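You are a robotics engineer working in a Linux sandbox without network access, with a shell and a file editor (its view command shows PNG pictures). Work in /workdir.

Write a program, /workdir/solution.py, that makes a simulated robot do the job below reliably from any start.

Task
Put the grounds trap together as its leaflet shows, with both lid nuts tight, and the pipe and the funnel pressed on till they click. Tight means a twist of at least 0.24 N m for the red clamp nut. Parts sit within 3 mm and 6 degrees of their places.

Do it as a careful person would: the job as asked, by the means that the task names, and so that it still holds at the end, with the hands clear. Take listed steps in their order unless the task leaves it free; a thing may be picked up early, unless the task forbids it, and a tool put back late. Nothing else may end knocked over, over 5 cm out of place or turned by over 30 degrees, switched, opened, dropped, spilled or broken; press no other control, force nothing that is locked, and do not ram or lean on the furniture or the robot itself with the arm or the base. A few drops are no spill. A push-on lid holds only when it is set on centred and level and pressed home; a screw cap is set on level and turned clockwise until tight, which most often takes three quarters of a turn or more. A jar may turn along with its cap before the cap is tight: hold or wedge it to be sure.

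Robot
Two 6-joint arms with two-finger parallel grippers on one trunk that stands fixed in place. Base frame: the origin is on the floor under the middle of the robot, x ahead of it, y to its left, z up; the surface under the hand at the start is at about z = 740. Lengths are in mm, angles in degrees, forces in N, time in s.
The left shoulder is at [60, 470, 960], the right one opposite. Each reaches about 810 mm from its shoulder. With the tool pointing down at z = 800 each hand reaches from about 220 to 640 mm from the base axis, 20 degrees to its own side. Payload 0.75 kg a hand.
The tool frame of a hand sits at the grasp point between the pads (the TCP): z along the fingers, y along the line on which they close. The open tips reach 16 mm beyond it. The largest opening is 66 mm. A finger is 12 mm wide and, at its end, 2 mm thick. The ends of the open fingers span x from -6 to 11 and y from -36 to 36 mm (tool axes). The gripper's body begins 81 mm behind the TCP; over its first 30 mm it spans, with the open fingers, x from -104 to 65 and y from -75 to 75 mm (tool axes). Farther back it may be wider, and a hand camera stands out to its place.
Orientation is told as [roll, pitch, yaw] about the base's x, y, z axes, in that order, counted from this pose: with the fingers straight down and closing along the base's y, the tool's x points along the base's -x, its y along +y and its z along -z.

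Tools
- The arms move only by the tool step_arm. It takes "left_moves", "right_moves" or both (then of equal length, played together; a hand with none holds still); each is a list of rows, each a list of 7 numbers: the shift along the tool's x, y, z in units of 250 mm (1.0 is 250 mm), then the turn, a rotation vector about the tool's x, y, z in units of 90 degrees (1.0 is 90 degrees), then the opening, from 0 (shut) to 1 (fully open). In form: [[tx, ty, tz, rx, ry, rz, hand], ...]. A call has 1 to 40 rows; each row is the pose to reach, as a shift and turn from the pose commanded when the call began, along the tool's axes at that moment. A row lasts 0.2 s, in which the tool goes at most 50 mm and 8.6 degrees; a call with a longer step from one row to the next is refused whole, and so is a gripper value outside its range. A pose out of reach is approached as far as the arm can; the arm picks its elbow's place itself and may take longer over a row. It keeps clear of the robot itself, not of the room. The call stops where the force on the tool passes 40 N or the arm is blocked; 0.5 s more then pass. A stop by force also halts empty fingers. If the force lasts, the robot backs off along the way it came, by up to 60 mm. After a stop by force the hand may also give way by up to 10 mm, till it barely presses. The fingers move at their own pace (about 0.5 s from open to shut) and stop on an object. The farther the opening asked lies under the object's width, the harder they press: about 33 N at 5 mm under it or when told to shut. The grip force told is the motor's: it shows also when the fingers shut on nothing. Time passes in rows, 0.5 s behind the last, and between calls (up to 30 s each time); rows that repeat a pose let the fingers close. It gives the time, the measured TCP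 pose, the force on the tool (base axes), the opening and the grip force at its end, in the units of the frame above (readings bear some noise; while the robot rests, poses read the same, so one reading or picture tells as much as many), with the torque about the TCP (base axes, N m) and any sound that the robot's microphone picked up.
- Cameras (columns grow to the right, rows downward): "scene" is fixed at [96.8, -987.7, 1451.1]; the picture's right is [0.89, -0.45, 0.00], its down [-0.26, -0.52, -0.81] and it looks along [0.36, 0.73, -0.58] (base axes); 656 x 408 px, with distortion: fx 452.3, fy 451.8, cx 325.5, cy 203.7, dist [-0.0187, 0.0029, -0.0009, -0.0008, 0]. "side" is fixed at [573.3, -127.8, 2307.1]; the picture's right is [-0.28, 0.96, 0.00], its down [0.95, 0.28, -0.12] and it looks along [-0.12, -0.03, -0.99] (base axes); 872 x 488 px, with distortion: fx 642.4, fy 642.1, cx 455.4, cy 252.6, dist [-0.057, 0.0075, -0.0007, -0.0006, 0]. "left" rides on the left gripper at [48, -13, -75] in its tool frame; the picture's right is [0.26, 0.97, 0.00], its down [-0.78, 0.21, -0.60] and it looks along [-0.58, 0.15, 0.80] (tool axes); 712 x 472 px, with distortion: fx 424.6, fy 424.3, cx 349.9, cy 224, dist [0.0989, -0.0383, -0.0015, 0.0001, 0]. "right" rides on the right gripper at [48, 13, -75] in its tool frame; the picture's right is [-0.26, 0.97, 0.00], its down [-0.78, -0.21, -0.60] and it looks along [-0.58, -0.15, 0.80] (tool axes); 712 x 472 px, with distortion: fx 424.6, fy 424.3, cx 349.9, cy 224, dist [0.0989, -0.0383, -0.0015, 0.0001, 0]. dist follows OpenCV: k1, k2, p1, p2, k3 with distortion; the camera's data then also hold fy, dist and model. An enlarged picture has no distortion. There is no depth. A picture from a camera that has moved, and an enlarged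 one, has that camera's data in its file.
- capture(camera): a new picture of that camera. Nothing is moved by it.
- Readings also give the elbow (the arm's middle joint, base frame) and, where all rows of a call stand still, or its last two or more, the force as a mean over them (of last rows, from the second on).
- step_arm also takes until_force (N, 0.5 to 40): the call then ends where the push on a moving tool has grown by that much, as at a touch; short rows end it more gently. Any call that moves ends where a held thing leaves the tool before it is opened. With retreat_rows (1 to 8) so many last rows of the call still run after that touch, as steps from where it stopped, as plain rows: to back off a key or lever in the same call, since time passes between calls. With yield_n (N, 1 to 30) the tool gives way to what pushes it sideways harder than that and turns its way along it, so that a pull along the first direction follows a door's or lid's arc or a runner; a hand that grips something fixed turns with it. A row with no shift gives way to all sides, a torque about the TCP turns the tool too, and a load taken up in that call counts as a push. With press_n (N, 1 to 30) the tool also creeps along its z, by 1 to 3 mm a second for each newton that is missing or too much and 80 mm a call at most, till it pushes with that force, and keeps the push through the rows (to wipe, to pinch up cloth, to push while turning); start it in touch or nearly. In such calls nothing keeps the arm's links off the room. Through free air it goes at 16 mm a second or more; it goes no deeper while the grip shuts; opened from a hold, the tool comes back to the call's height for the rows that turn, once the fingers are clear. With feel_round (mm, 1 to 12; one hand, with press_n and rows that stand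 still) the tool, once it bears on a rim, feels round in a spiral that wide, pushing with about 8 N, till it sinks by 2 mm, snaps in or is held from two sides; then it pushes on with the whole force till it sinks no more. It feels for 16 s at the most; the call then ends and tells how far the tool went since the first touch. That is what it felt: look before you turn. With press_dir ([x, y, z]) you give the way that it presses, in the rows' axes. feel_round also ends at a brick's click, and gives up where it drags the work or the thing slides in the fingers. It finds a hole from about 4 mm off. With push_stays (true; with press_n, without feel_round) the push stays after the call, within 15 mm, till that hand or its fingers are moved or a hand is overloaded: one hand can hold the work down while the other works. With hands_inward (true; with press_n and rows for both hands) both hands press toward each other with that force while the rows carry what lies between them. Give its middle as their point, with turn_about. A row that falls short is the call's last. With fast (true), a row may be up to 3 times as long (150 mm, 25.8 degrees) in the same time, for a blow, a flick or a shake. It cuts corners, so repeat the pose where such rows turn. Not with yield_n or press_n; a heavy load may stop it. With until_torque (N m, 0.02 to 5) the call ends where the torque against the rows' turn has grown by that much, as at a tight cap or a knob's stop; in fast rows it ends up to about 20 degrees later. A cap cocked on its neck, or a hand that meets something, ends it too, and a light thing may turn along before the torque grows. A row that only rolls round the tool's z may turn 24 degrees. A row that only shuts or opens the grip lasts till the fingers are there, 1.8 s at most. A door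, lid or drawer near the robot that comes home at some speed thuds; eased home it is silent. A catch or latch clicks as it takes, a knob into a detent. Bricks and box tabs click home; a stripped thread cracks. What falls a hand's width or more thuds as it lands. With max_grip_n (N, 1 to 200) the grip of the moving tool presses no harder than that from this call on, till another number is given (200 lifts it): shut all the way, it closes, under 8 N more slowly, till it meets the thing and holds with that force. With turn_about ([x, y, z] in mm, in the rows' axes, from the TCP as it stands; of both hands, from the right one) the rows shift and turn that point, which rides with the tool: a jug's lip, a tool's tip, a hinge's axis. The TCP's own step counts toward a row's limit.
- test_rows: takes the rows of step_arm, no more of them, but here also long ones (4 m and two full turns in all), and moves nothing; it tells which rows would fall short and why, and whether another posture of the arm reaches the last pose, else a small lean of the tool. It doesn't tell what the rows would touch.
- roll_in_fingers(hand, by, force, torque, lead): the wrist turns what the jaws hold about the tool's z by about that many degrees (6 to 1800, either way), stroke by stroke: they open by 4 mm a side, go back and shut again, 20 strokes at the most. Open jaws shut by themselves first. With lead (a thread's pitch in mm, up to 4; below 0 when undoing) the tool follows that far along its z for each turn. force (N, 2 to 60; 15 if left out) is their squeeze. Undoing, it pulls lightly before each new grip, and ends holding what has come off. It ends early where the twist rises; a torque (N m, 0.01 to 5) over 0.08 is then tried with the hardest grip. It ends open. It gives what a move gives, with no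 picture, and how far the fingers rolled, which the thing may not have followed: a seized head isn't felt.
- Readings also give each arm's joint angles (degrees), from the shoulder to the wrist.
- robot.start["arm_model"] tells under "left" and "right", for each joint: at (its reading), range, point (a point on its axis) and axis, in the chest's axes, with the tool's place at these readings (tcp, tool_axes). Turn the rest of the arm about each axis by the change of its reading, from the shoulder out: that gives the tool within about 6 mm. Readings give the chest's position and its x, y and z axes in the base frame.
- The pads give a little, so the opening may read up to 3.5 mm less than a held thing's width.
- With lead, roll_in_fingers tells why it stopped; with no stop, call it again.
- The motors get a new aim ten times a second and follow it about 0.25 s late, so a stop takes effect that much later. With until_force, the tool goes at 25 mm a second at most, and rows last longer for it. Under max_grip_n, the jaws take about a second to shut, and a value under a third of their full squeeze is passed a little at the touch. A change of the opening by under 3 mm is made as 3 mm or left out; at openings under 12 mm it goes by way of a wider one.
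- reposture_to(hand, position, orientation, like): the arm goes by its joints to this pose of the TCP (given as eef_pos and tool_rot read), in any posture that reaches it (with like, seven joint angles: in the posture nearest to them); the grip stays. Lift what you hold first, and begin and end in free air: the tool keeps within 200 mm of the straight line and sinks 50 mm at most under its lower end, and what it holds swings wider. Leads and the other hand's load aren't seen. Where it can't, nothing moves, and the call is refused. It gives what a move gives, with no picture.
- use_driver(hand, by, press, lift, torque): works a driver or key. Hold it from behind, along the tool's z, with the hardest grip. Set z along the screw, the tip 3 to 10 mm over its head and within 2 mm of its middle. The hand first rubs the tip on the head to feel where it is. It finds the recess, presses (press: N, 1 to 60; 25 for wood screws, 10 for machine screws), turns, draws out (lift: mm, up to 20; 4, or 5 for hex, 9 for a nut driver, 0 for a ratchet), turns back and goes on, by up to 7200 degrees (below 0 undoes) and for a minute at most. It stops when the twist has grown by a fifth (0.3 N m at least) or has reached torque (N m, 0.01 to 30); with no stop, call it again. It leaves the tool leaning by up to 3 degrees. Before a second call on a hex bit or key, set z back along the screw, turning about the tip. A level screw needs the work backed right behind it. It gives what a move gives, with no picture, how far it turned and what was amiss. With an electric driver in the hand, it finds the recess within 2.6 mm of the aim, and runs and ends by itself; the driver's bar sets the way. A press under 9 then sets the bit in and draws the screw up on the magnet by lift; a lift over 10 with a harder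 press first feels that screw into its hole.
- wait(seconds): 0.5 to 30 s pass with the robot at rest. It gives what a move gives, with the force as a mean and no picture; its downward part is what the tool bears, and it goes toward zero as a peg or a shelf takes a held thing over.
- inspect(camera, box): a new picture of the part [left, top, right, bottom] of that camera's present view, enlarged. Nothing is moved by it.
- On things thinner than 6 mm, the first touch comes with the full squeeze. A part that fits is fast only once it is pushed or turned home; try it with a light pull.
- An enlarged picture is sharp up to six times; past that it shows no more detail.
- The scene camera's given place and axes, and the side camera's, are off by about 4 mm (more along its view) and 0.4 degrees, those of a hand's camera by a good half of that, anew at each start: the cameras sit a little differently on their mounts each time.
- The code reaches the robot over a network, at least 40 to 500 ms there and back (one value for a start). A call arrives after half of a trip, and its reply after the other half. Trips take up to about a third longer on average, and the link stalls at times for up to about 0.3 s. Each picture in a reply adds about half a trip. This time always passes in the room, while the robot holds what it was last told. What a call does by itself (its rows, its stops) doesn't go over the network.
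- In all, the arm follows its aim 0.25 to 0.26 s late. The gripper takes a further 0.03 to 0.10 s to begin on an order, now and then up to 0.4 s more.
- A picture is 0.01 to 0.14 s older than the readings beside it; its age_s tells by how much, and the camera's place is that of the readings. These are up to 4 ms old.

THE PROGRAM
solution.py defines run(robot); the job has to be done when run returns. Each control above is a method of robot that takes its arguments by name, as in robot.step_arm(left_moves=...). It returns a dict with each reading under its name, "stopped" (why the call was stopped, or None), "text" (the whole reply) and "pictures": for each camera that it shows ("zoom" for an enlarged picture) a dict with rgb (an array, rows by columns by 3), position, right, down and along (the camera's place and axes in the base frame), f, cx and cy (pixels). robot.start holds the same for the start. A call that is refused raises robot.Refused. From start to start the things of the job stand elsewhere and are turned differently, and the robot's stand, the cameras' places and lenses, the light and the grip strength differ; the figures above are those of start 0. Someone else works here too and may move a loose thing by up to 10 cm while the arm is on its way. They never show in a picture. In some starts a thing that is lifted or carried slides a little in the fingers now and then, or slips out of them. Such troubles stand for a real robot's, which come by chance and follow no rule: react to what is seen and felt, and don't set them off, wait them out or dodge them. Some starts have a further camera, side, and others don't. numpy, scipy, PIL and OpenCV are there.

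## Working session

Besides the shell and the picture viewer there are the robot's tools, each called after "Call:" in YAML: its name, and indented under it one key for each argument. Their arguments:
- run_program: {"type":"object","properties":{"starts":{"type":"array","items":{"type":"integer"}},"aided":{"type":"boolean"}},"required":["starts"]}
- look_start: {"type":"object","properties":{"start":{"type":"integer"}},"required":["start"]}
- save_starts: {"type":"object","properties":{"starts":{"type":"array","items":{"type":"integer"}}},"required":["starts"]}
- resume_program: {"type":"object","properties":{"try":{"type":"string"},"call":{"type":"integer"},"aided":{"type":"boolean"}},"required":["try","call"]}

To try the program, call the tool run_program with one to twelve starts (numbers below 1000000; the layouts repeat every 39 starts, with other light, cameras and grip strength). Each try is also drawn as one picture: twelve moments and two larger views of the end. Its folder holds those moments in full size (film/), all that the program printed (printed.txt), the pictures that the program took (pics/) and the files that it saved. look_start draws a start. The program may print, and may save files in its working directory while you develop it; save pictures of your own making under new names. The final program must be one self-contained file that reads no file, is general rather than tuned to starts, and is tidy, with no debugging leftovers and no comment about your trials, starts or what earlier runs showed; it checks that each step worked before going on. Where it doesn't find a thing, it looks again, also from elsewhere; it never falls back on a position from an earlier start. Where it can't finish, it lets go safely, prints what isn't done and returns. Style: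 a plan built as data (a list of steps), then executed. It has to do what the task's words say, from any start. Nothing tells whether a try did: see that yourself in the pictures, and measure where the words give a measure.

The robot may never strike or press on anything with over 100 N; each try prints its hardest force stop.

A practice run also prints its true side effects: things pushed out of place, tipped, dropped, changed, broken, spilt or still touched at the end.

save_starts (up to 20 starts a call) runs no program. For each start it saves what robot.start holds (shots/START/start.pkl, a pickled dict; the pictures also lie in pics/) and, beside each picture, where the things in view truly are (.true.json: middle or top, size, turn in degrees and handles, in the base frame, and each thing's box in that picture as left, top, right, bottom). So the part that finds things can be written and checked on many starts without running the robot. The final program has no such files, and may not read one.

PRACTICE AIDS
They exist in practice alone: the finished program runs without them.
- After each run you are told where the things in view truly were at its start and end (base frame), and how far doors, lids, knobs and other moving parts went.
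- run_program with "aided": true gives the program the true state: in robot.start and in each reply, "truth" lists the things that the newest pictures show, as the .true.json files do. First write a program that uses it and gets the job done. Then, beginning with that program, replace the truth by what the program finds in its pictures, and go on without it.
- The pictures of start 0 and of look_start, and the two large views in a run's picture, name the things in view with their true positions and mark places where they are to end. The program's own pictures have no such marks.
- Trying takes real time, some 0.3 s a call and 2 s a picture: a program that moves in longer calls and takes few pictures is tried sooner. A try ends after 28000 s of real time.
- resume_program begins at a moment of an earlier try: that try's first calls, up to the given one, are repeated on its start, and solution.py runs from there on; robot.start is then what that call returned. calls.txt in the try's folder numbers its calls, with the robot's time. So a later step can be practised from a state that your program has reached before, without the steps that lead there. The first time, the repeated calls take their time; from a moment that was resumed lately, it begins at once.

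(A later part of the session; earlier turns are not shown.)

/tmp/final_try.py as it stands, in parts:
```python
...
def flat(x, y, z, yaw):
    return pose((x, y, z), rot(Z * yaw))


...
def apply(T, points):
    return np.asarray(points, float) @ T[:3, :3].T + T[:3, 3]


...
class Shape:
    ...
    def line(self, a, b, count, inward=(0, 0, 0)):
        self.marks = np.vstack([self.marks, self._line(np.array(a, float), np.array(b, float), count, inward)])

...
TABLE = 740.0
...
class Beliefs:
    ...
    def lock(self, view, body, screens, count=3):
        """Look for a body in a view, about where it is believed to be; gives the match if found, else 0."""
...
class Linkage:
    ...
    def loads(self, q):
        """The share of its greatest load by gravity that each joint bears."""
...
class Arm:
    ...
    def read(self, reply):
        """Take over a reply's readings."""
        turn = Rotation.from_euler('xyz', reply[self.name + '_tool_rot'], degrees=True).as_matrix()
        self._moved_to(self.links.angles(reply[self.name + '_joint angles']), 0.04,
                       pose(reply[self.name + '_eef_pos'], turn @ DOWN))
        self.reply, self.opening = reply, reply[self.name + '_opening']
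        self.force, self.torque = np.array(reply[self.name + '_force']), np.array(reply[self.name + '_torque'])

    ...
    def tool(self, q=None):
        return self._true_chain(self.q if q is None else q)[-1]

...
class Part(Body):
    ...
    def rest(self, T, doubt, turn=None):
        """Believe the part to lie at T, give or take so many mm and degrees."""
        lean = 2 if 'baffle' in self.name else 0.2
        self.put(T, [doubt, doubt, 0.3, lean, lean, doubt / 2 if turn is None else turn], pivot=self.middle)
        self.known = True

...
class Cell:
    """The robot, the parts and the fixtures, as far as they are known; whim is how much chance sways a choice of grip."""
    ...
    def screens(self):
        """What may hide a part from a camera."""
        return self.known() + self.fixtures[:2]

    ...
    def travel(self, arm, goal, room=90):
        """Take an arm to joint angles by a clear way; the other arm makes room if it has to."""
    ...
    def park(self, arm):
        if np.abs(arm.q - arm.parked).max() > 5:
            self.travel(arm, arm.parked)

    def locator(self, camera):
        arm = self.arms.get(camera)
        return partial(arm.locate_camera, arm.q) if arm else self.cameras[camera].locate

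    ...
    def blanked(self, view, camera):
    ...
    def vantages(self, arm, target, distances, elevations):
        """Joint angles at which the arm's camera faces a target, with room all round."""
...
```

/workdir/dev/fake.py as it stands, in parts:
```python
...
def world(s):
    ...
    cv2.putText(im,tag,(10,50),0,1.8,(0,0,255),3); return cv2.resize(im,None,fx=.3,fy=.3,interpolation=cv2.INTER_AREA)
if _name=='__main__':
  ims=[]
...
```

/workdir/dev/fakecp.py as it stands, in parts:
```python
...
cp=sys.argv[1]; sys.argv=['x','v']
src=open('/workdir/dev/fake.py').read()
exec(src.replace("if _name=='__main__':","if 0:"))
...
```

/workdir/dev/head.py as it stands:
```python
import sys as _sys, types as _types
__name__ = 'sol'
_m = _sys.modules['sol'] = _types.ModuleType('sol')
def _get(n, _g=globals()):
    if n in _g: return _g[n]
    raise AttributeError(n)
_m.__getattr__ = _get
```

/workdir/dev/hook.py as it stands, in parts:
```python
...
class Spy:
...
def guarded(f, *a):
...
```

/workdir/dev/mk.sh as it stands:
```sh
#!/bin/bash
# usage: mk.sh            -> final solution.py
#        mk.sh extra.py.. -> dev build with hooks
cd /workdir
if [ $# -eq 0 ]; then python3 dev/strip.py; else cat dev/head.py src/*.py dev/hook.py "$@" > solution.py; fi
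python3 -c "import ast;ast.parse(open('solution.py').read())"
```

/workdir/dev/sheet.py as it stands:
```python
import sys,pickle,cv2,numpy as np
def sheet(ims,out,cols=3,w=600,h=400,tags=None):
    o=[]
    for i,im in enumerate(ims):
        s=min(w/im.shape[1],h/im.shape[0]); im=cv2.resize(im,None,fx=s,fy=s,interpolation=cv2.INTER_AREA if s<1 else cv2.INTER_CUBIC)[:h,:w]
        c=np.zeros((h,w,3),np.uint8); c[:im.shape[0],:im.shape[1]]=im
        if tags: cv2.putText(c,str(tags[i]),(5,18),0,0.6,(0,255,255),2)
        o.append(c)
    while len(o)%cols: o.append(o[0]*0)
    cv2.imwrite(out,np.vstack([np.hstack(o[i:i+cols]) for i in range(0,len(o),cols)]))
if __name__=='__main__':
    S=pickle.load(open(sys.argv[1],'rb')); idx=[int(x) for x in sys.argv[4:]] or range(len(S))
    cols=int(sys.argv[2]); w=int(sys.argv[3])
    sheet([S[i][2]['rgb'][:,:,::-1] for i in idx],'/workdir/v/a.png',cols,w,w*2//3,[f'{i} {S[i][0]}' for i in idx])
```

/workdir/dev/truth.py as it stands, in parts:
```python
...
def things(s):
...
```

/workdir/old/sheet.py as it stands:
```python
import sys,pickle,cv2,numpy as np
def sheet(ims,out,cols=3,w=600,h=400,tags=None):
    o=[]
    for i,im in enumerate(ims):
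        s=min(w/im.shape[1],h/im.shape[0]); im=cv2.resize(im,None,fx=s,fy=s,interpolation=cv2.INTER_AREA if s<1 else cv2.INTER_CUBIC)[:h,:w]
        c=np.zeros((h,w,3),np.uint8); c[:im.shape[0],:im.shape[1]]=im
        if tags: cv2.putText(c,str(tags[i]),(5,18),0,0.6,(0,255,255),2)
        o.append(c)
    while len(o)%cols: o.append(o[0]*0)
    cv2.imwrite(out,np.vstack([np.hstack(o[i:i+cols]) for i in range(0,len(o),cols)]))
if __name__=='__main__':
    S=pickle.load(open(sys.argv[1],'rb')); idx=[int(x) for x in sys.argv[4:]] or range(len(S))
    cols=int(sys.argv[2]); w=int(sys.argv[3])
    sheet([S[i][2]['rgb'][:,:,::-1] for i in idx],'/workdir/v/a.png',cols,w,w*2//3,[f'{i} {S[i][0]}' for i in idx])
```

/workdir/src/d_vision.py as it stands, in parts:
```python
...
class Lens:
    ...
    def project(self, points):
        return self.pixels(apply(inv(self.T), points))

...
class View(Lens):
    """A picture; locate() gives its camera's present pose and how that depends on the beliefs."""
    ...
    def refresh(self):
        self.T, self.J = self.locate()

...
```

View /workdir/v/a.png

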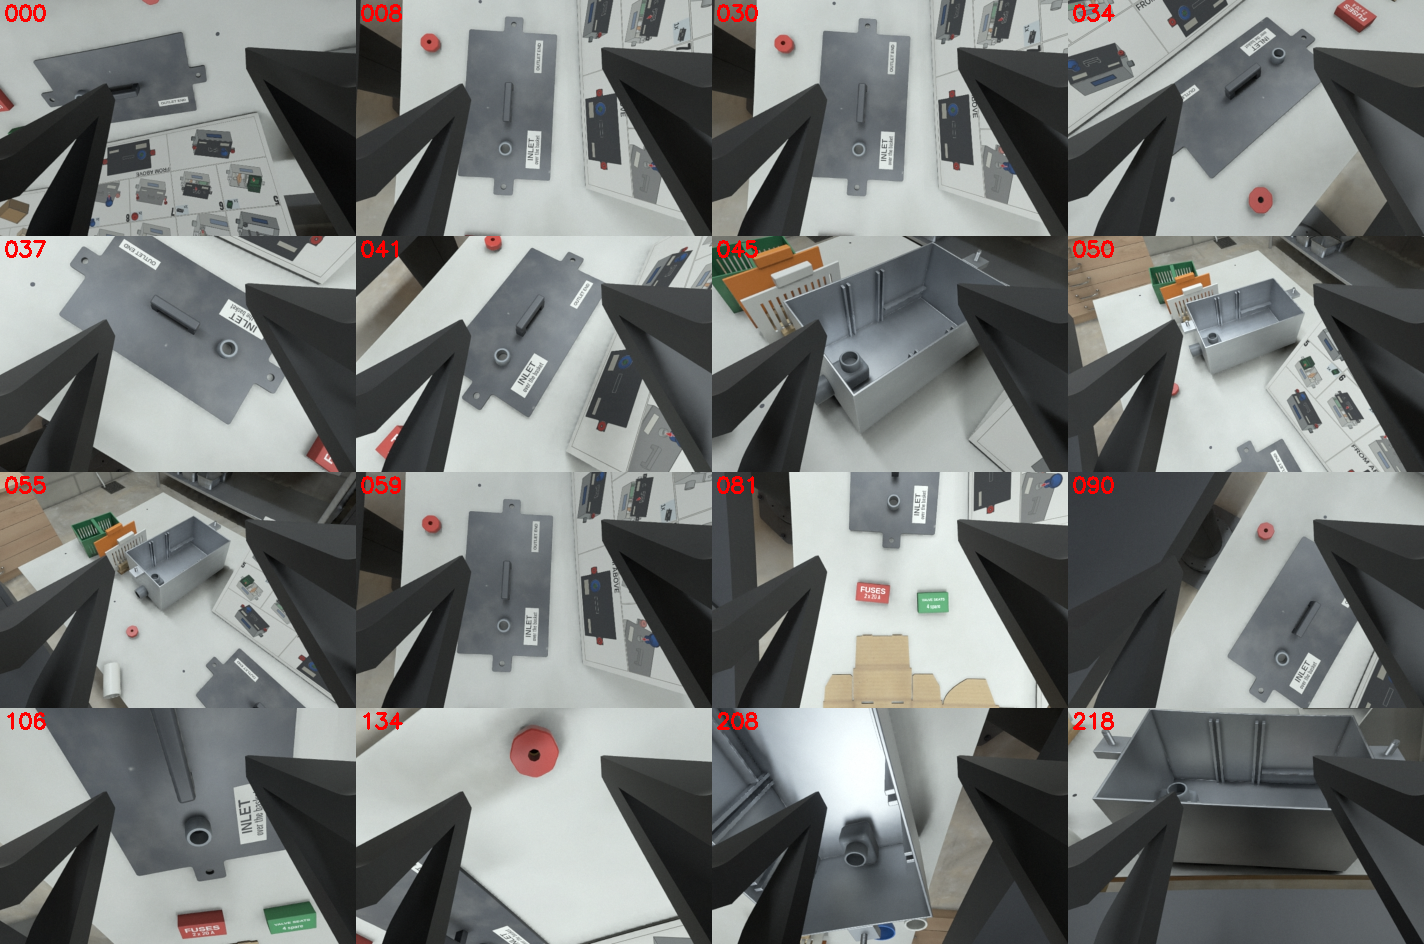

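```bash
cd /workdir && cat > /tmp/st.py <<'EOF'
import sys
_name='x'
src=open('/workdir/dev/fake.py').read().replace("if _name=='__main__':","if False:")
exec(src)
CELL=cell=world(8)
for p in cell.parts.values(): p.known=False
cell.fixtures=cell.fixtures[:1]
for arm in cell.arms.values():
  for y in (-300,-180,-60):
    for d in (480,560,640):
      for e in (30,40,50):
        t=np.array([720,y,850.])
        o=cell.vantages(arm,t,(d,),(e,))
        print(arm.name,y,d,e,[(int(np.degrees(np.arctan2(*(t-(arm.tool(q)@arm.mount)[:3,3])[1::-1]))),int(q[3]),int(arm.tool(q)[2,3])) for q in o])
EOF
timeout 100 python3 /tmp/st.py; ls dev
```

```text
left -300 480 30 [(-75, -95, 1037), (-30, 108, 1037)]
left -300 480 40 [(-60, -69, 1093)]
left -300 480 50 []
left -300 560 30 [(-75, -97, 1077), (-30, 108, 1077)]
left -300 560 40 [(-60, -72, 1145), (-30, 69, 1145)]
left -300 560 50 []
left -300 640 30 [(-74, -95, 1117), (-30, 103, 1117)]
left -300 640 40 [(-59, -67, 1196), (-30, 69, 1196)]
left -300 640 50 []
left -180 480 30 [(-74, -98, 1037), (-15, 99, 1037)]
left -180 480 40 [(-75, -75, 1093), (-59, -92, 1093), (-30, 93, 1093), (-15, 76, 1093)]
left -180 480 50 [(-60, -43, 1142), (-45, -1, 1142), (-30, 42, 1142)]
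left -180 560 30 [(-74, -95, 1077), (-15, 96, 1077)]
left -180 560 40 [(-75, -75, 1145), (-60, -85, 1145), (-30, 86, 1145), (-14, 75, 1145)]
left -180 560 50 [(-60, -42, 1203), (-45, -1, 1203), (-30, 41, 1203)]
left -180 640 30 [(-75, -92, 1117), (-14, 92, 1117)]
left -180 640 40 [(-75, -74, 1196), (-59, -77, 1196), (-30, 77, 1196), (-14, 74, 1196)]
left -180 640 50 [(-59, -40, 1264), (-45, -1, 1264), (-30, 39, 1264)]
left -60 480 30 [(-75, -94, 1037), (0, 92, 1037)]
left -60 480 40 [(-74, -79, 1093), (-59, -93, 1093), (-14, 89, 1093), (0, 77, 1093)]
left -60 480 50 [(-60, -59, 1142), (-45, -36, 1142), (-30, 46, 1142), (-14, 60, 1142)]
left -60 560 30 [(-75, -91, 1077), (-60, -107, 1077), (-14, 103, 1077), (0, 89, 1077)]
left -60 560 40 [(-75, -78, 1145), (-60, -85, 1145), (-45, -102, 1145), (-30, 96, 1145), (-14, 84, 1145), (0, 77, 1145)]
left -60 560 50 [(-60, -56, 1203), (-45, -29, 1203), (-30, 38, 1203), (-15, 57, 1203)]
left -60 640 30 [(-74, -88, 1117), (-59, -98, 1117), (-15, 95, 1117), (0, 88, 1117)]
left -60 640 40 [(-75, -77, 1196), (-59, -79, 1196), (-45, -71, 1196), (-30, 76, 1196), (-14, 79, 1196)]
left -60 640 50 [(-59, -54, 1264), (-45, -25, 1264), (-30, 34, 1264), (-14, 56, 1264)]
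right -300 480 30 [(-30, -85, 1040), (-14, -94, 1040), (45, 93, 1040), (59, 85, 1040)]
right -300 480 40 [(-30, -78, 1096), (-14, -85, 1096), (0, -98, 1096), (29, 97, 1096), (44, 84, 1096), (59, 78, 1096)]
right -300 480 50 [(-30, -68, 1145), (-15, -69, 1145), (0, -66, 1145), (29, 67, 1145), (44, 69, 1145), (59, 68, 1145)]
right -300 560 30 [(-30, -83, 1080), (-14, -87, 1080), (0, -98, 1080), (30, 97, 1080), (45, 86, 1080), (59, 83, 1080)]
right -300 560 40 [(-30, -78, 1148), (-14, -80, 1148), (0, -84, 1148), (30, 84, 1148), (44, 80, 1148), (59, 78, 1148)]
right -300 560 50 [(-30, -69, 1206), (-14, -67, 1206), (0, -58, 1206), (14, 3, 1206), (30, 59, 1206), (44, 67, 1206), (59, 69, 1206)]
right -300 640 30 [(-30, -84, 1120), (-14, -82, 1120), (0, -86, 1120), (30, 85, 1120), (44, 82, 1120), (59, 85, 1120)]
right -300 640 40 [(-30, -80, 1199), (-14, -78, 1199), (0, -78, 1199), (14, 11, 1199), (30, 78, 1199), (44, 78, 1199), (59, 81, 1199)]
right -300 640 50 [(-15, -67, 1268), (0, -57, 1268), (14, 3, 1268), (29, 58, 1268), (44, 67, 1268)]
right -180 480 30 [(-14, -90, 1040), (0, -104, 1040), (44, 108, 1040), (59, 91, 1040), (74, 87, 1040)]
right -180 480 40 [(-15, -81, 1096), (0, -91, 1096), (44, 93, 1096), (59, 82, 1096), (74, 79, 1096)]
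right -180 480 50 [(-14, -67, 1145), (0, -69, 1145), (15, -57, 1145), (29, 49, 1145), (44, 68, 1145), (59, 68, 1145)]
right -180 560 30 [(-14, -86, 1080), (0, -94, 1080), (44, 96, 1080), (59, 87, 1080)]
right -180 560 40 [(-14, -78, 1148), (0, -83, 1148), (14, -86, 1148), (29, 85, 1148), (44, 84, 1148), (59, 79, 1148)]
right -180 560 50 [(-14, -67, 1206), (0, -64, 1206), (14, -45, 1206), (29, 36, 1206), (44, 63, 1206), (59, 66, 1206)]
right -180 640 30 [(-14, -84, 1120), (0, -87, 1120), (14, -93, 1120), (30, 93, 1120), (44, 87, 1120), (59, 84, 1120)]
right -180 640 40 [(-15, -78, 1199), (0, -79, 1199), (14, -73, 1199), (29, 66, 1199), (44, 79, 1199), (59, 78, 1199)]
right -180 640 50 [(-14, -69, 1268), (0, -63, 1268), (14, -41, 1268), (30, 32, 1268), (44, 61, 1268), (59, 68, 1268)]
right -60 480 30 [(-14, -88, 1040), (0, -97, 1040), (59, 102, 1040), (75, 89, 1040)]
right -60 480 40 [(0, -84, 1096), (14, -100, 1096), (44, 106, 1096), (59, 87, 1096), (75, 79, 1096)]
right -60 480 50 [(0, -66, 1145), (14, -64, 1145), (44, 61, 1145), (59, 66, 1145)]
right -60 560 30 [(-14, -88, 1080), (0, -92, 1080), (14, -108, 1080), (59, 94, 1080), (74, 87, 1080)]
right -60 560 40 [(0, -80, 1148), (14, -87, 1148), (44, 89, 1148), (59, 82, 1148), (74, 78, 1148)]
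right -60 560 50 [(0, -64, 1206), (14, -57, 1206), (44, 52, 1206), (59, 63, 1206)]
right -60 640 30 [(0, -87, 1120), (14, -96, 1120), (44, 99, 1120), (59, 89, 1120), (75, 87, 1120)]
right -60 640 40 [(0, -78, 1199), (14, -79, 1199), (30, -36, 1199), (44, 78, 1199), (59, 79, 1199)]
right -60 640 50 [(0, -64, 1268), (14, -54, 1268), (44, 48, 1268), (59, 62, 1268)]
ed.py
fake.py
fakeall.sh
fakecp.py
head.py
hook.py
joints.py
lg.py
lib.py
lk.py
lt.py
mk.sh
plans.py
resid.py
sheet.py
strip.py
t_cal.py
t_cmd.py
t_line.py
truth.py
x_hand.py
x_nut.py
x_servo.py
```

```bash
cd /workdir && cat > dev/x_leaf.py <<'EOF'


def _collect(robot):
    cell = Cell(robot)
    for arm in cell.arms.values():
        cell.park(arm)
    arm, out = cell.arms['right'], []
    for y in (-180, -20, -330):
        options = cell.vantages(arm, np.array([720.0, y, 850]), (560,), (50,))
        cell.travel(arm, min(options, key=lambda q: abs(q[3])))
        picture = cell.picture('right', None)
        out.append(_pk.dumps((cell, picture)))
    _pk.dump((out, robot.truth), open('leaf.pkl', 'wb'))


def run(robot):
    guarded(_collect, Spy(robot))
EOF
dev/mk.sh dev/x_leaf.py
```

```text
(no output)
```

Call:
run_program:
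  starts: [1014,1015,1016,1017,1018,1019,1020,1021,1022,1023]
  aided: true

```text
start 1014: the program ran to its end; ended at 29 s after 14 calls; force stops 0; side effects: none; picture: runs/039_start1014/film.png
truly, at the start (base frame, mm): grounds trap tank middle [491.0, -190.0, 813.0], turned -86.0 degrees; white baffle middle [520.0, 97.0, 811.0], turned -90.0 degrees; orange baffle middle [520.0, 153.0, 811.0], turned -90.0 degrees; strainer basket middle [596.0, 265.0, 780.0], turned -49.0 degrees; trap lid middle [443.0, -515.0, 758.0], turned -163.0 degrees; white standpipe middle [379.0, 152.0, 759.0], turned 41.0 degrees; red clamp nut middle [329.0, -180.0, 748.0], turned -131.0 degrees; red clamp nut middle [255.0, 53.0, 748.0], turned 153.0 degrees; blue inlet funnel middle [313.0, -72.0, 765.0], turned -119.0 degrees
truly, at the end (base frame, mm): grounds trap tank middle [491.0, -190.0, 813.0], turned -86.0 degrees; white baffle middle [520.0, 97.0, 811.0], turned -90.0 degrees; orange baffle middle [520.0, 153.0, 811.0], turned -90.0 degrees; strainer basket middle [596.0, 265.0, 780.0], turned -49.0 degrees; trap lid middle [443.0, -515.0, 758.0], turned -163.0 degrees; white standpipe middle [379.0, 152.0, 759.0], turned 41.0 degrees; red clamp nut middle [329.0, -180.0, 748.0], turned -131.0 degrees; red clamp nut middle [255.0, 53.0, 748.0], turned 153.0 degrees; blue inlet funnel middle [313.0, -72.0, 765.0], turned -119.0 degrees

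start 1015: the program ran to its end; ended at 31 s after 14 calls; force stops 0; side effects: none; picture: runs/039_start1015/film.png
truly, at the start (base frame, mm): grounds trap tank middle [479.0, -122.0, 813.0], turned -89.0 degrees; white baffle middle [470.0, 147.0, 811.0], turned -90.0 degrees; orange baffle middle [470.0, 203.0, 811.0], turned -90.0 degrees; strainer basket middle [302.0, 306.0, 780.0], turned -176.0 degrees; trap lid middle [372.0, -488.0, 758.0], turned -165.0 degrees; white standpipe middle [284.0, 67.0, 759.0], turned -78.0 degrees; red clamp nut middle [252.0, 149.0, 748.0], turned -41.0 degrees; red clamp nut middle [307.0, -179.0, 748.0], turned 121.0 degrees; blue inlet funnel middle [326.0, -289.0, 765.0], turned 172.0 degrees; trap leaflet middle [731.0, -323.0, 873.0], turned -88.0 degrees
truly, at the end (base frame, mm): grounds trap tank middle [479.0, -122.0, 813.0], turned -89.0 degrees; white baffle middle [470.0, 147.0, 811.0], turned -90.0 degrees; orange baffle middle [470.0, 203.0, 811.0], turned -90.0 degrees; strainer basket middle [302.0, 306.0, 780.0], turned -176.0 degrees; trap lid middle [372.0, -488.0, 758.0], turned -165.0 degrees; white standpipe middle [284.0, 67.0, 759.0], turned -78.0 degrees; red clamp nut middle [252.0, 149.0, 748.0], turned -41.0 degrees; red clamp nut middle [307.0, -179.0, 748.0], turned 121.0 degrees; blue inlet funnel middle [326.0, -289.0, 765.0], turned 172.0 degrees

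start 1016: the program ran to its end; ended at 34 s after 14 calls; force stops 0; side effects: none; picture: runs/039_start1016/film.png
truly, at the start (base frame, mm): grounds trap tank middle [438.0, 85.0, 813.0], turned 95.0 degrees; white baffle middle [470.0, 297.0, 811.0], turned -90.0 degrees; orange baffle middle [470.0, 354.0, 811.0], turned -90.0 degrees; strainer basket middle [321.0, 461.0, 780.0], turned -92.0 degrees; trap lid middle [398.0, -271.0, 758.0], turned 9.0 degrees; white standpipe middle [254.0, 65.0, 759.0], turned 101.0 degrees; red clamp nut middle [237.0, -54.0, 748.0], turned -29.0 degrees; red clamp nut middle [294.0, 168.0, 748.0], turned -50.0 degrees; blue inlet funnel middle [264.0, 274.0, 765.0], turned 59.0 degrees
truly, at the end (base frame, mm): grounds trap tank middle [438.0, 85.0, 813.0], turned 95.0 degrees; white baffle middle [470.0, 297.0, 811.0], turned -90.0 degrees; orange baffle middle [470.0, 354.0, 811.0], turned -90.0 degrees; strainer basket middle [321.0, 461.0, 780.0], turned -92.0 degrees; trap lid middle [398.0, -271.0, 758.0], turned 9.0 degrees; white standpipe middle [254.0, 65.0, 759.0], turned 101.0 degrees; red clamp nut middle [237.0, -54.0, 748.0], turned -29.0 degrees; red clamp nut middle [294.0, 168.0, 748.0], turned -50.0 degrees; blue inlet funnel middle [264.0, 274.0, 765.0], turned 59.0 degrees

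start 1017: the program ran to its end; ended at 18 s after 10 calls; force stops 0; side effects: none; picture: runs/039_start1017/film.png
truly, at the start (base frame, mm): grounds trap tank middle [548.0, 100.0, 813.0], turned -8.0 degrees; white baffle middle [520.0, 247.0, 811.0], turned -90.0 degrees; orange baffle middle [520.0, 303.0, 811.0], turned -90.0 degrees; strainer basket middle [583.0, 406.0, 780.0], turned 90.0 degrees; trap lid middle [444.0, -342.0, 758.0], turned 9.0 degrees; white standpipe middle [334.0, 261.0, 759.0], turned -83.0 degrees; red clamp nut middle [255.0, -8.0, 748.0], turned -144.0 degrees; red clamp nut middle [399.0, -84.0, 748.0], turned -110.0 degrees; blue inlet funnel middle [309.0, 111.0, 765.0], turned 61.0 degrees
truly, at the end (base frame, mm): grounds trap tank middle [548.0, 100.0, 813.0], turned -8.0 degrees; white baffle middle [520.0, 247.0, 811.0], turned -90.0 degrees; orange baffle middle [520.0, 303.0, 811.0], turned -90.0 degrees; strainer basket middle [583.0, 406.0, 780.0], turned 90.0 degrees; trap lid middle [444.0, -342.0, 758.0], turned 9.0 degrees; white standpipe middle [334.0, 261.0, 759.0], turned -83.0 degrees; red clamp nut middle [255.0, -8.0, 748.0], turned -144.0 degrees; red clamp nut middle [399.0, -84.0, 748.0], turned -110.0 degrees; blue inlet funnel middle [309.0, 111.0, 765.0], turned 61.0 degrees

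start 1018: the program ran to its end; ended at 20 s after 10 calls; force stops 0; side effects: none; picture: runs/039_start1018/film.png
truly, at the start (base frame, mm): grounds trap tank middle [420.0, 141.0, 813.0], turned -95.0 degrees; white baffle middle [420.0, 347.0, 811.0], turned -90.0 degrees; orange baffle middle [420.0, 403.0, 811.0], turned -90.0 degrees; strainer basket middle [303.0, 507.0, 780.0], turned 2.0 degrees; trap lid middle [350.0, -283.0, 758.0], turned -109.0 degrees; white standpipe middle [238.0, 177.0, 759.0], turned -5.0 degrees; red clamp nut middle [207.0, 55.0, 748.0], turned -50.0 degrees; red clamp nut middle [269.0, 47.0, 748.0], turned -57.0 degrees; blue inlet funnel middle [232.0, 356.0, 765.0], turned 67.0 degrees; trap leaflet middle [680.0, -180.0, 873.0], turned -95.0 degrees
truly, at the end (base frame, mm): grounds trap tank middle [420.0, 141.0, 813.0], turned -95.0 degrees; white baffle middle [420.0, 347.0, 811.0], turned -90.0 degrees; orange baffle middle [420.0, 403.0, 811.0], turned -90.0 degrees; strainer basket middle [303.0, 507.0, 780.0], turned 2.0 degrees; trap lid middle [350.0, -283.0, 758.0], turned -109.0 degrees; white standpipe middle [238.0, 177.0, 759.0], turned -5.0 degrees; red clamp nut middle [207.0, 55.0, 748.0], turned -50.0 degrees; red clamp nut middle [269.0, 47.0, 748.0], turned -57.0 degrees; blue inlet funnel middle [232.0, 356.0, 765.0], turned 67.0 degrees

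start 1019: the program ran to its end; ended at 18 s after 10 calls; force stops 0; side effects: none; picture: runs/039_start1019/film.png
truly, at the start (base frame, mm): grounds trap tank middle [517.0, -166.0, 813.0], turned -81.0 degrees; white baffle middle [520.0, 47.0, 811.0], turned -90.0 degrees; orange baffle middle [520.0, 103.0, 811.0], turned -90.0 degrees; strainer basket middle [414.0, 221.0, 780.0], turned -15.0 degrees; trap lid middle [457.0, -476.0, 758.0], turned -177.0 degrees; white standpipe middle [362.0, -150.0, 759.0], turned -151.0 degrees; red clamp nut middle [231.0, -388.0, 748.0], turned 74.0 degrees; red clamp nut middle [366.0, -12.0, 748.0], turned 158.0 degrees; blue inlet funnel middle [320.0, -236.0, 765.0], turned 5.0 degrees
truly, at the end (base frame, mm): grounds trap tank middle [517.0, -166.0, 813.0], turned -81.0 degrees; white baffle middle [520.0, 47.0, 811.0], turned -90.0 degrees; orange baffle middle [520.0, 103.0, 811.0], turned -90.0 degrees; strainer basket middle [414.0, 221.0, 780.0], turned -15.0 degrees; trap lid middle [457.0, -476.0, 758.0], turned -177.0 degrees; white standpipe middle [362.0, -150.0, 759.0], turned -151.0 degrees; red clamp nut middle [231.0, -388.0, 748.0], turned 74.0 degrees; red clamp nut middle [366.0, -12.0, 748.0], turned 158.0 degrees; blue inlet funnel middle [320.0, -236.0, 765.0], turned 5.0 degrees

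start 1020: the program ran to its end; ended at 30 s after 14 calls; force stops 0; side effects: none; picture: runs/039_start1020/film.png
truly, at the start (base frame, mm): grounds trap tank middle [472.0, -83.0, 813.0], turned -90.0 degrees; white baffle middle [520.0, 147.0, 811.0], turned -90.0 degrees; orange baffle middle [520.0, 203.0, 811.0], turned -90.0 degrees; strainer basket middle [516.0, 303.0, 780.0], turned 75.0 degrees; trap lid middle [450.0, -455.0, 758.0], turned 93.0 degrees; white standpipe middle [400.0, 133.0, 759.0], turned 57.0 degrees; red clamp nut middle [311.0, -328.0, 748.0], turned 87.0 degrees; red clamp nut middle [280.0, 0.0, 748.0], turned -175.0 degrees; blue inlet funnel middle [299.0, -66.0, 765.0], turned 81.0 degrees
truly, at the end (base frame, mm): grounds trap tank middle [472.0, -83.0, 813.0], turned -90.0 degrees; white baffle middle [520.0, 147.0, 811.0], turned -90.0 degrees; orange baffle middle [520.0, 203.0, 811.0], turned -90.0 degrees; strainer basket middle [516.0, 303.0, 780.0], turned 75.0 degrees; trap lid middle [450.0, -455.0, 758.0], turned 93.0 degrees; white standpipe middle [400.0, 133.0, 759.0], turned 57.0 degrees; red clamp nut middle [311.0, -328.0, 748.0], turned 87.0 degrees; red clamp nut middle [280.0, 0.0, 748.0], turned -175.0 degrees; blue inlet funnel middle [299.0, -66.0, 765.0], turned 81.0 degrees

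start 1021: the program ran to its end; ended at 18 s after 10 calls; force stops 0; side effects: none; picture: runs/039_start1021/film.png
truly, at the start (base frame, mm): grounds trap tank middle [479.0, -88.0, 813.0], turned -103.0 degrees; white baffle middle [520.0, 147.0, 811.0], turned -90.0 degrees; orange baffle middle [520.0, 203.0, 811.0], turned -90.0 degrees; strainer basket middle [567.0, 325.0, 780.0], turned -96.0 degrees; trap lid middle [438.0, -473.0, 758.0], turned 32.0 degrees; white standpipe middle [324.0, 327.0, 759.0], turned -41.0 degrees; red clamp nut middle [300.0, -117.0, 748.0], turned -40.0 degrees; red clamp nut middle [315.0, -190.0, 748.0], turned -63.0 degrees; blue inlet funnel middle [308.0, 149.0, 765.0], turned 105.0 degrees; trap leaflet middle [770.0, -299.0, 873.0], turned -82.0 degrees
truly, at the end (base frame, mm): grounds trap tank middle [479.0, -88.0, 813.0], turned -103.0 degrees; white baffle middle [520.0, 147.0, 811.0], turned -90.0 degrees; orange baffle middle [520.0, 203.0, 811.0], turned -90.0 degrees; strainer basket middle [567.0, 325.0, 780.0], turned -96.0 degrees; trap lid middle [438.0, -473.0, 758.0], turned 32.0 degrees; white standpipe middle [324.0, 327.0, 759.0], turned -41.0 degrees; red clamp nut middle [300.0, -117.0, 748.0], turned -40.0 degrees; red clamp nut middle [315.0, -190.0, 748.0], turned -63.0 degrees; blue inlet funnel middle [308.0, 149.0, 765.0], turned 105.0 degrees

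start 1022: the program ran to its end; ended at 31 s after 14 calls; force stops 0; side effects: none; picture: runs/039_start1022/film.png
truly, at the start (base frame, mm): grounds trap tank middle [607.0, 292.0, 813.0], turned 174.0 degrees; white baffle middle [520.0, 447.0, 811.0], turned -90.0 degrees; orange baffle middle [520.0, 503.0, 811.0], turned -90.0 degrees; strainer basket middle [512.0, 615.0, 780.0], turned -101.0 degrees; trap lid middle [437.0, -149.0, 758.0], turned 87.0 degrees; white standpipe middle [238.0, 162.0, 759.0], turned -19.0 degrees; red clamp nut middle [289.0, -35.0, 748.0], turned 89.0 degrees; red clamp nut middle [352.0, 230.0, 748.0], turned -152.0 degrees; blue inlet funnel middle [317.0, 378.0, 765.0], turned 80.0 degrees; trap leaflet middle [670.0, -95.0, 873.0], turned -88.0 degrees
truly, at the end (base frame, mm): grounds trap tank middle [607.0, 292.0, 813.0], turned 174.0 degrees; white baffle middle [520.0, 447.0, 811.0], turned -90.0 degrees; orange baffle middle [520.0, 503.0, 811.0], turned -90.0 degrees; strainer basket middle [512.0, 615.0, 780.0], turned -101.0 degrees; trap lid middle [437.0, -149.0, 758.0], turned 87.0 degrees; white standpipe middle [238.0, 162.0, 759.0], turned -19.0 degrees; red clamp nut middle [289.0, -35.0, 748.0], turned 89.0 degrees; red clamp nut middle [352.0, 230.0, 748.0], turned -152.0 degrees; blue inlet funnel middle [317.0, 378.0, 765.0], turned 80.0 degrees

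start 1023: the program ran to its end; ended at 32 s after 14 calls; force stops 0; side effects: none; picture: runs/039_start1023/film.png
truly, at the start (base frame, mm): grounds trap tank middle [456.0, 85.0, 813.0], turned 82.0 degrees; white baffle middle [470.0, 297.0, 811.0], turned -90.0 degrees; orange baffle middle [470.0, 354.0, 811.0], turned -90.0 degrees; strainer basket middle [343.0, 469.0, 780.0], turned 130.0 degrees; trap lid middle [381.0, -325.0, 758.0], turned 86.0 degrees; white standpipe middle [336.0, 333.0, 759.0], turned 157.0 degrees; red clamp nut middle [285.0, 101.0, 748.0], turned 2.0 degrees; red clamp nut middle [307.0, -56.0, 748.0], turned -138.0 degrees; blue inlet funnel middle [260.0, 222.0, 765.0], turned 15.0 degrees; trap leaflet middle [746.0, -148.0, 873.0], turned -90.0 degrees
truly, at the end (base frame, mm): grounds trap tank middle [456.0, 85.0, 813.0], turned 82.0 degrees; white baffle middle [470.0, 297.0, 811.0], turned -90.0 degrees; orange baffle middle [470.0, 354.0, 811.0], turned -90.0 degrees; strainer basket middle [343.0, 469.0, 780.0], turned 130.0 degrees; trap lid middle [381.0, -325.0, 758.0], turned 86.0 degrees; white standpipe middle [336.0, 333.0, 759.0], turned 157.0 degrees; red clamp nut middle [285.0, 101.0, 748.0], turned 2.0 degrees; red clamp nut middle [307.0, -56.0, 748.0], turned -138.0 degrees; blue inlet funnel middle [260.0, 222.0, 765.0], turned 15.0 degrees
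```

```bash
cd /workdir; ls runs | tail -12; for s in 1017 1018; do cat runs/039_start$s/dbg.txt | tail -12 | cut -c1-200; ls runs/039_start$s; done
```

```text
038_start86
038_start92
039_start1014
039_start1015
039_start1016
039_start1017
039_start1018
039_start1019
039_start1020
039_start1021
039_start1022
039_start1023
[10] END t=18 pics 3 cpu 1
calls.txt
dbg.txt
film
film.png
leaf.pkl
log.pkl
pics
printed.txt
solution.py
[10] END t=19 pics 3 cpu 1
calls.txt
dbg.txt
film
film.png
leaf.pkl
log.pkl
pics
printed.txt
solution.py
```

```bash
cd /workdir
python3 - <<'EOF'
import cv2,numpy as np,glob
ims=[]
for s in (1014,1018,1022):
    fs=sorted(glob.glob(f'runs/039_start{s}/pics/0*right.png'))[1:4]
    ims.append(np.hstack([cv2.resize(cv2.imread(f),(475,315),interpolation=cv2.INTER_AREA) for f in fs]))
cv2.imwrite('v/a.png',np.vstack(ims))
EOF
```

```text
(no output)
```

View /workdir/v/a.png

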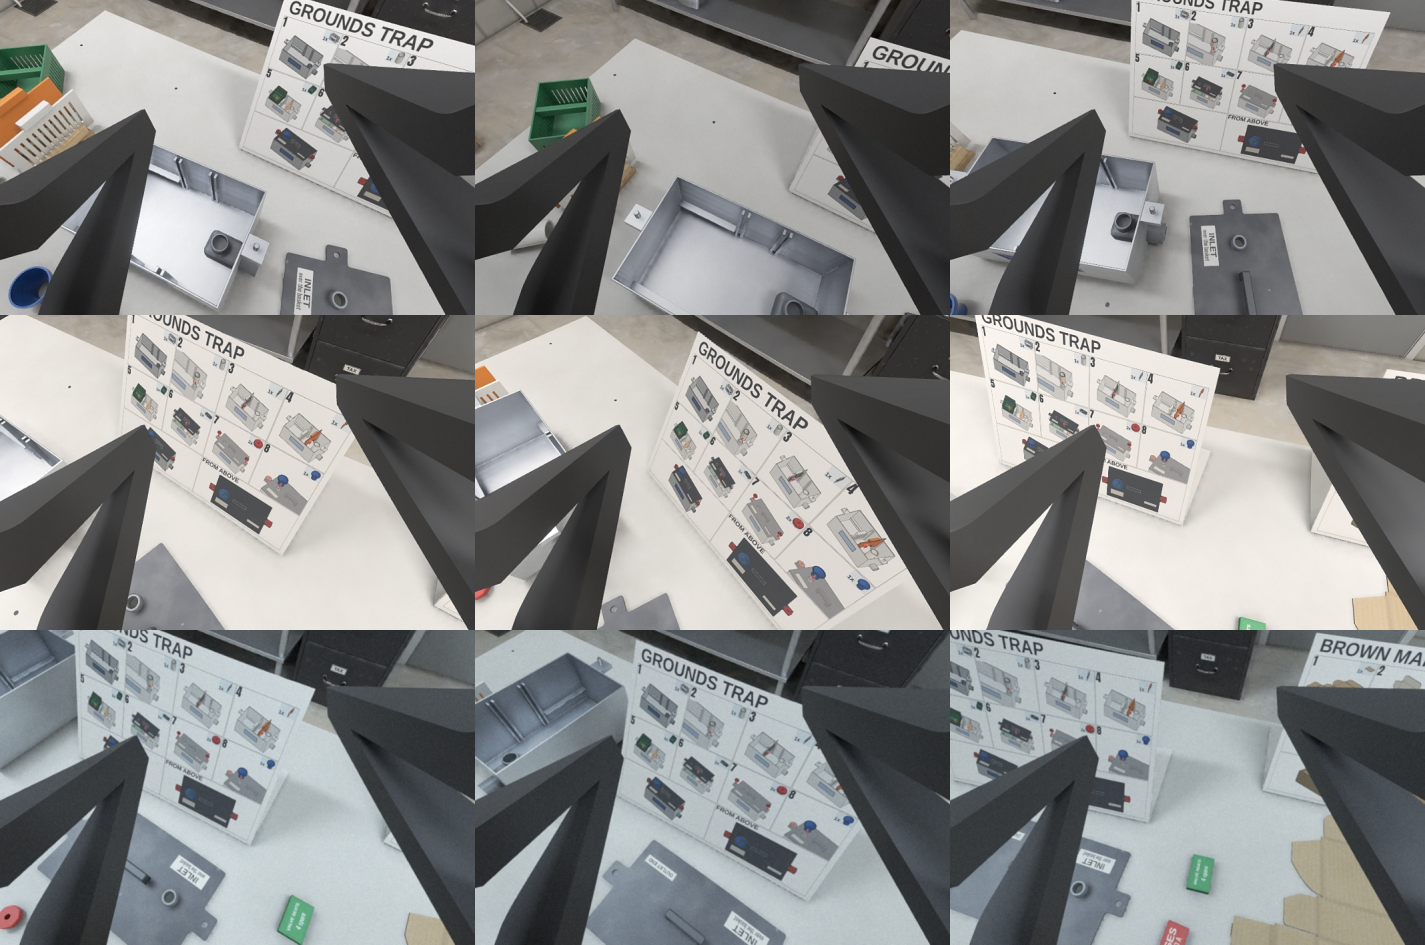

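```bash
cd /workdir && cat > dev/leaf.py <<'EOF'
exec(open('/workdir/dev/lib.py').read())
import __main__
def load(s,k):
    out,truth=pickle.load(open(glob.glob(f'/workdir/runs/*_start{s}/leaf.pkl')[0],'rb'))
    cell,pic=pickle.loads(out[k])
    view=cell.blanked(View(pic,cell.locator('right')),'right')
    return cell,view,truth
def fix(cell,view,s):
    th=things(s%39)
    for k,n in (('lid','lid'),('tank','tank'),('basket','basket')):
        t=th[k]; p=cell.parts[n]; p.rest(flat(*t['centre'][:2],TABLE,t['yaw']),0.5,0.3)
    return [round(cell.beliefs.lock(view,cell.parts[n],cell.screens()),2) for n in ('lid','tank','basket','lid')]
EOF
cat > /tmp/l1.py <<'EOF'
exec(open('/workdir/dev/leaf.py').read())
ims=[]
for s,k,(x,y,yaw) in ((1022,1,(670,-95,-88)),(1018,0,(680,-180,-95))):
    cell,view,truth=load(s,k); print(fix(cell,view,s)); view.refresh()
    T=flat(x,y,TABLE,yaw)   # local x along the board (to the right), y back
    a=np.radians(27); u,v=np.meshgrid(np.arange(-225,225,.5),np.arange(320,-20,-.5))
    pts=np.dstack([u,-94+v*np.sin(a),v*np.cos(a)])
    px=view.project(apply(T,pts)).astype(np.float32)
    im=cv2.remap(view.rgb[:,:,::-1].copy(),px,None,cv2.INTER_CUBIC)
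    for g in range(-200,201,50): cv2.line(im,((g+225)*2,0),((g+225)*2,12),(0,0,255)); cv2.putText(im,str(g),((g+225)*2,24),0,.4,(0,0,255))
    for g in range(0,301,50): cv2.line(im,(0,(320-g)*2),(12,(320-g)*2),(0,0,255)); cv2.putText(im,str(g),(12,(320-g)*2),0,.4,(0,0,255))
    ims.append(im)
cv2.imwrite('v/a.png',np.hstack(ims))
EOF
timeout 100 python3 /tmp/l1.py
```

```text
[0.88, 0.58, 0.0, 0.87]
[0.97, 0.68, 0.0, 0.97]
```

View /workdir/v/a.png

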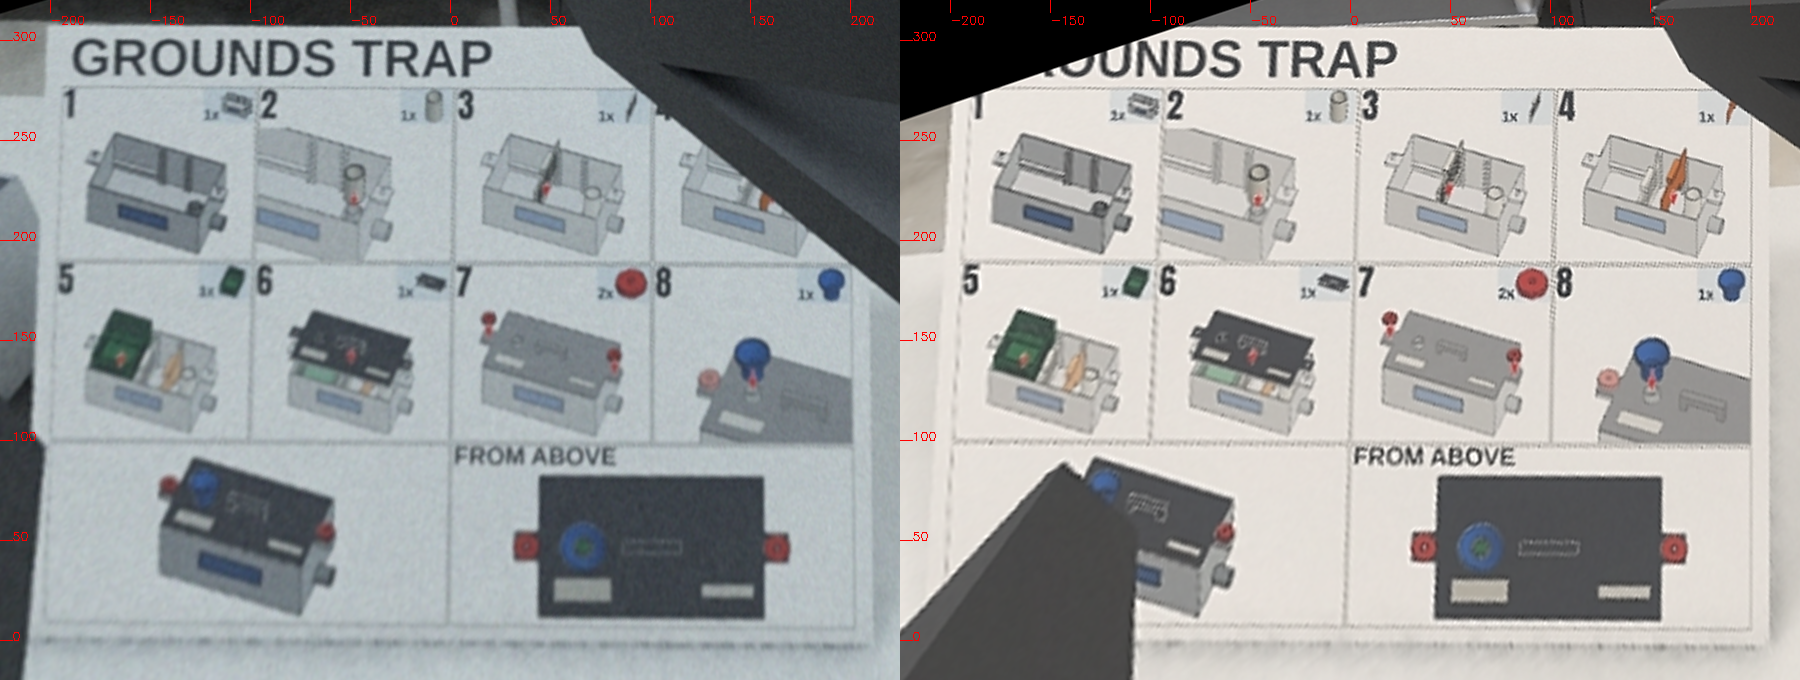

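```bash
cd /workdir && sed -i 's/np.radians(27)/np.radians(30)/; s/^cv2.imwrite.*/im=ims[0].copy(); im[:,470:]=ims[1][:,470:]; cv2.imwrite("v\/a.png",im)/' /tmp/l1.py && timeout 100 python3 /tmp/l1.py
```

```text
[0.88, 0.58, 0.0, 0.87]
[0.97, 0.68, 0.0, 0.97]
```

View /workdir/v/a.png

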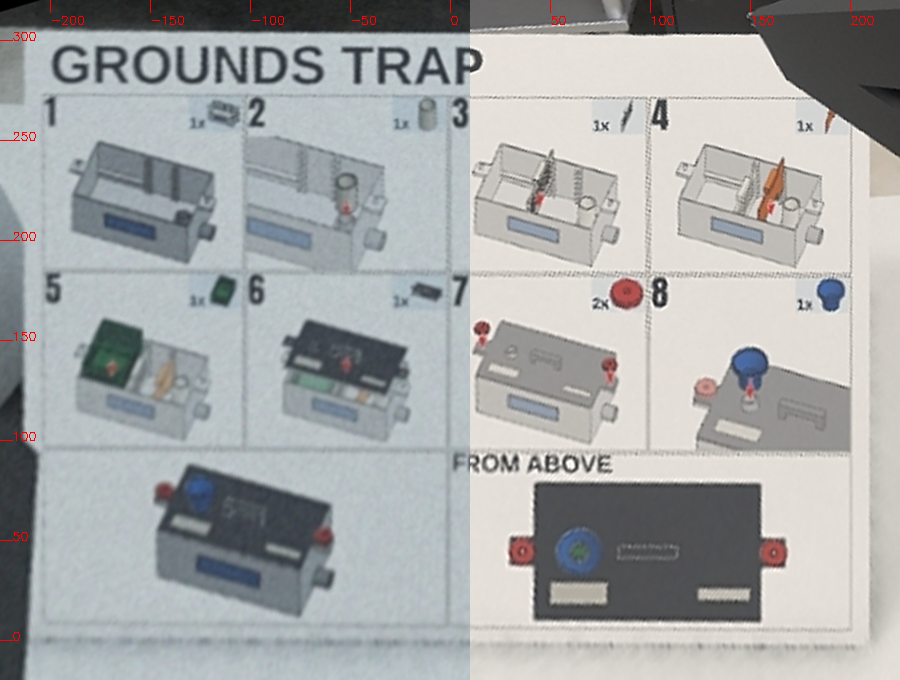

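```bash
cd /workdir && grep -n "fixtures" src/*.py | cut -c1-170; tail -22 src/c_parts.py
```

```text
src/h_cell.py:134:    """The robot, the parts and the fixtures, as far as they are known; whim is how much chance sways a choice of grip."""
src/h_cell.py:143:        self.fixtures, self.dice, self.whim = [Ghost(platform_shape(), pose())], np.random.default_rng(0), 0
src/h_cell.py:159:        return self.known() + self.fixtures[:2]
src/h_cell.py:164:        return [body for body in self.known() + self.fixtures if body not in (*without, *held)]
src/h_cell.py:173:        self.fixtures[1:] = [fixture(T, (-62, 62), (-25, 81), (0, 32)), fixture(T, (130, 400), (-760, -220), (0, 200)),
src/i_find.py:48:    others += cell.fixtures[3:] + cell.fixtures[1:2] * ('baffle' not in part.name)
src/k_tank.py:15:    stays = cell.fixtures[:2] + cell.hemmed + [part for part in cell.known() if 'baffle' in part.name and not part.holder]


def funnel_shape():
    shape = Shape((0, -0.5, -1))
    shape.ring(0, 0, 50, 27.9, 32, 1)
    shape.ring(0, 0, 50, 25.3, 28)
    shape.ring(0, 0, 0, 16.6, 20, 1)
    shape.cone(0, 0, 0, 16.6, 20, 16.6, 5, 1)
    shape.cone(0, 0, 20, 16.6, 45, 27.9, 6, 1)
    shape.cone(0, 0, 45, 27.9, 50, 27.9, 2, 1)
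    return shape


def nut_shape():
    shape = Shape((0, 1, 0))
    shape.ring(0, 0, 15.5, 16.2, 30, 1)
    shape.ring(0, 0, 5.5, 16.4, 30, 1)
    shape.ring(0, 0, 16, 4.15, 16)
    shape.cone(0, 0, 5.7, 16.55, 15, 16.55, 4, 1)
    shape.cone(0, 0, 0, 8, 5.7, 8)
    shape.cone(0, 0, 15.4, 4.3, 15.4, 15.9)
    return shape
```

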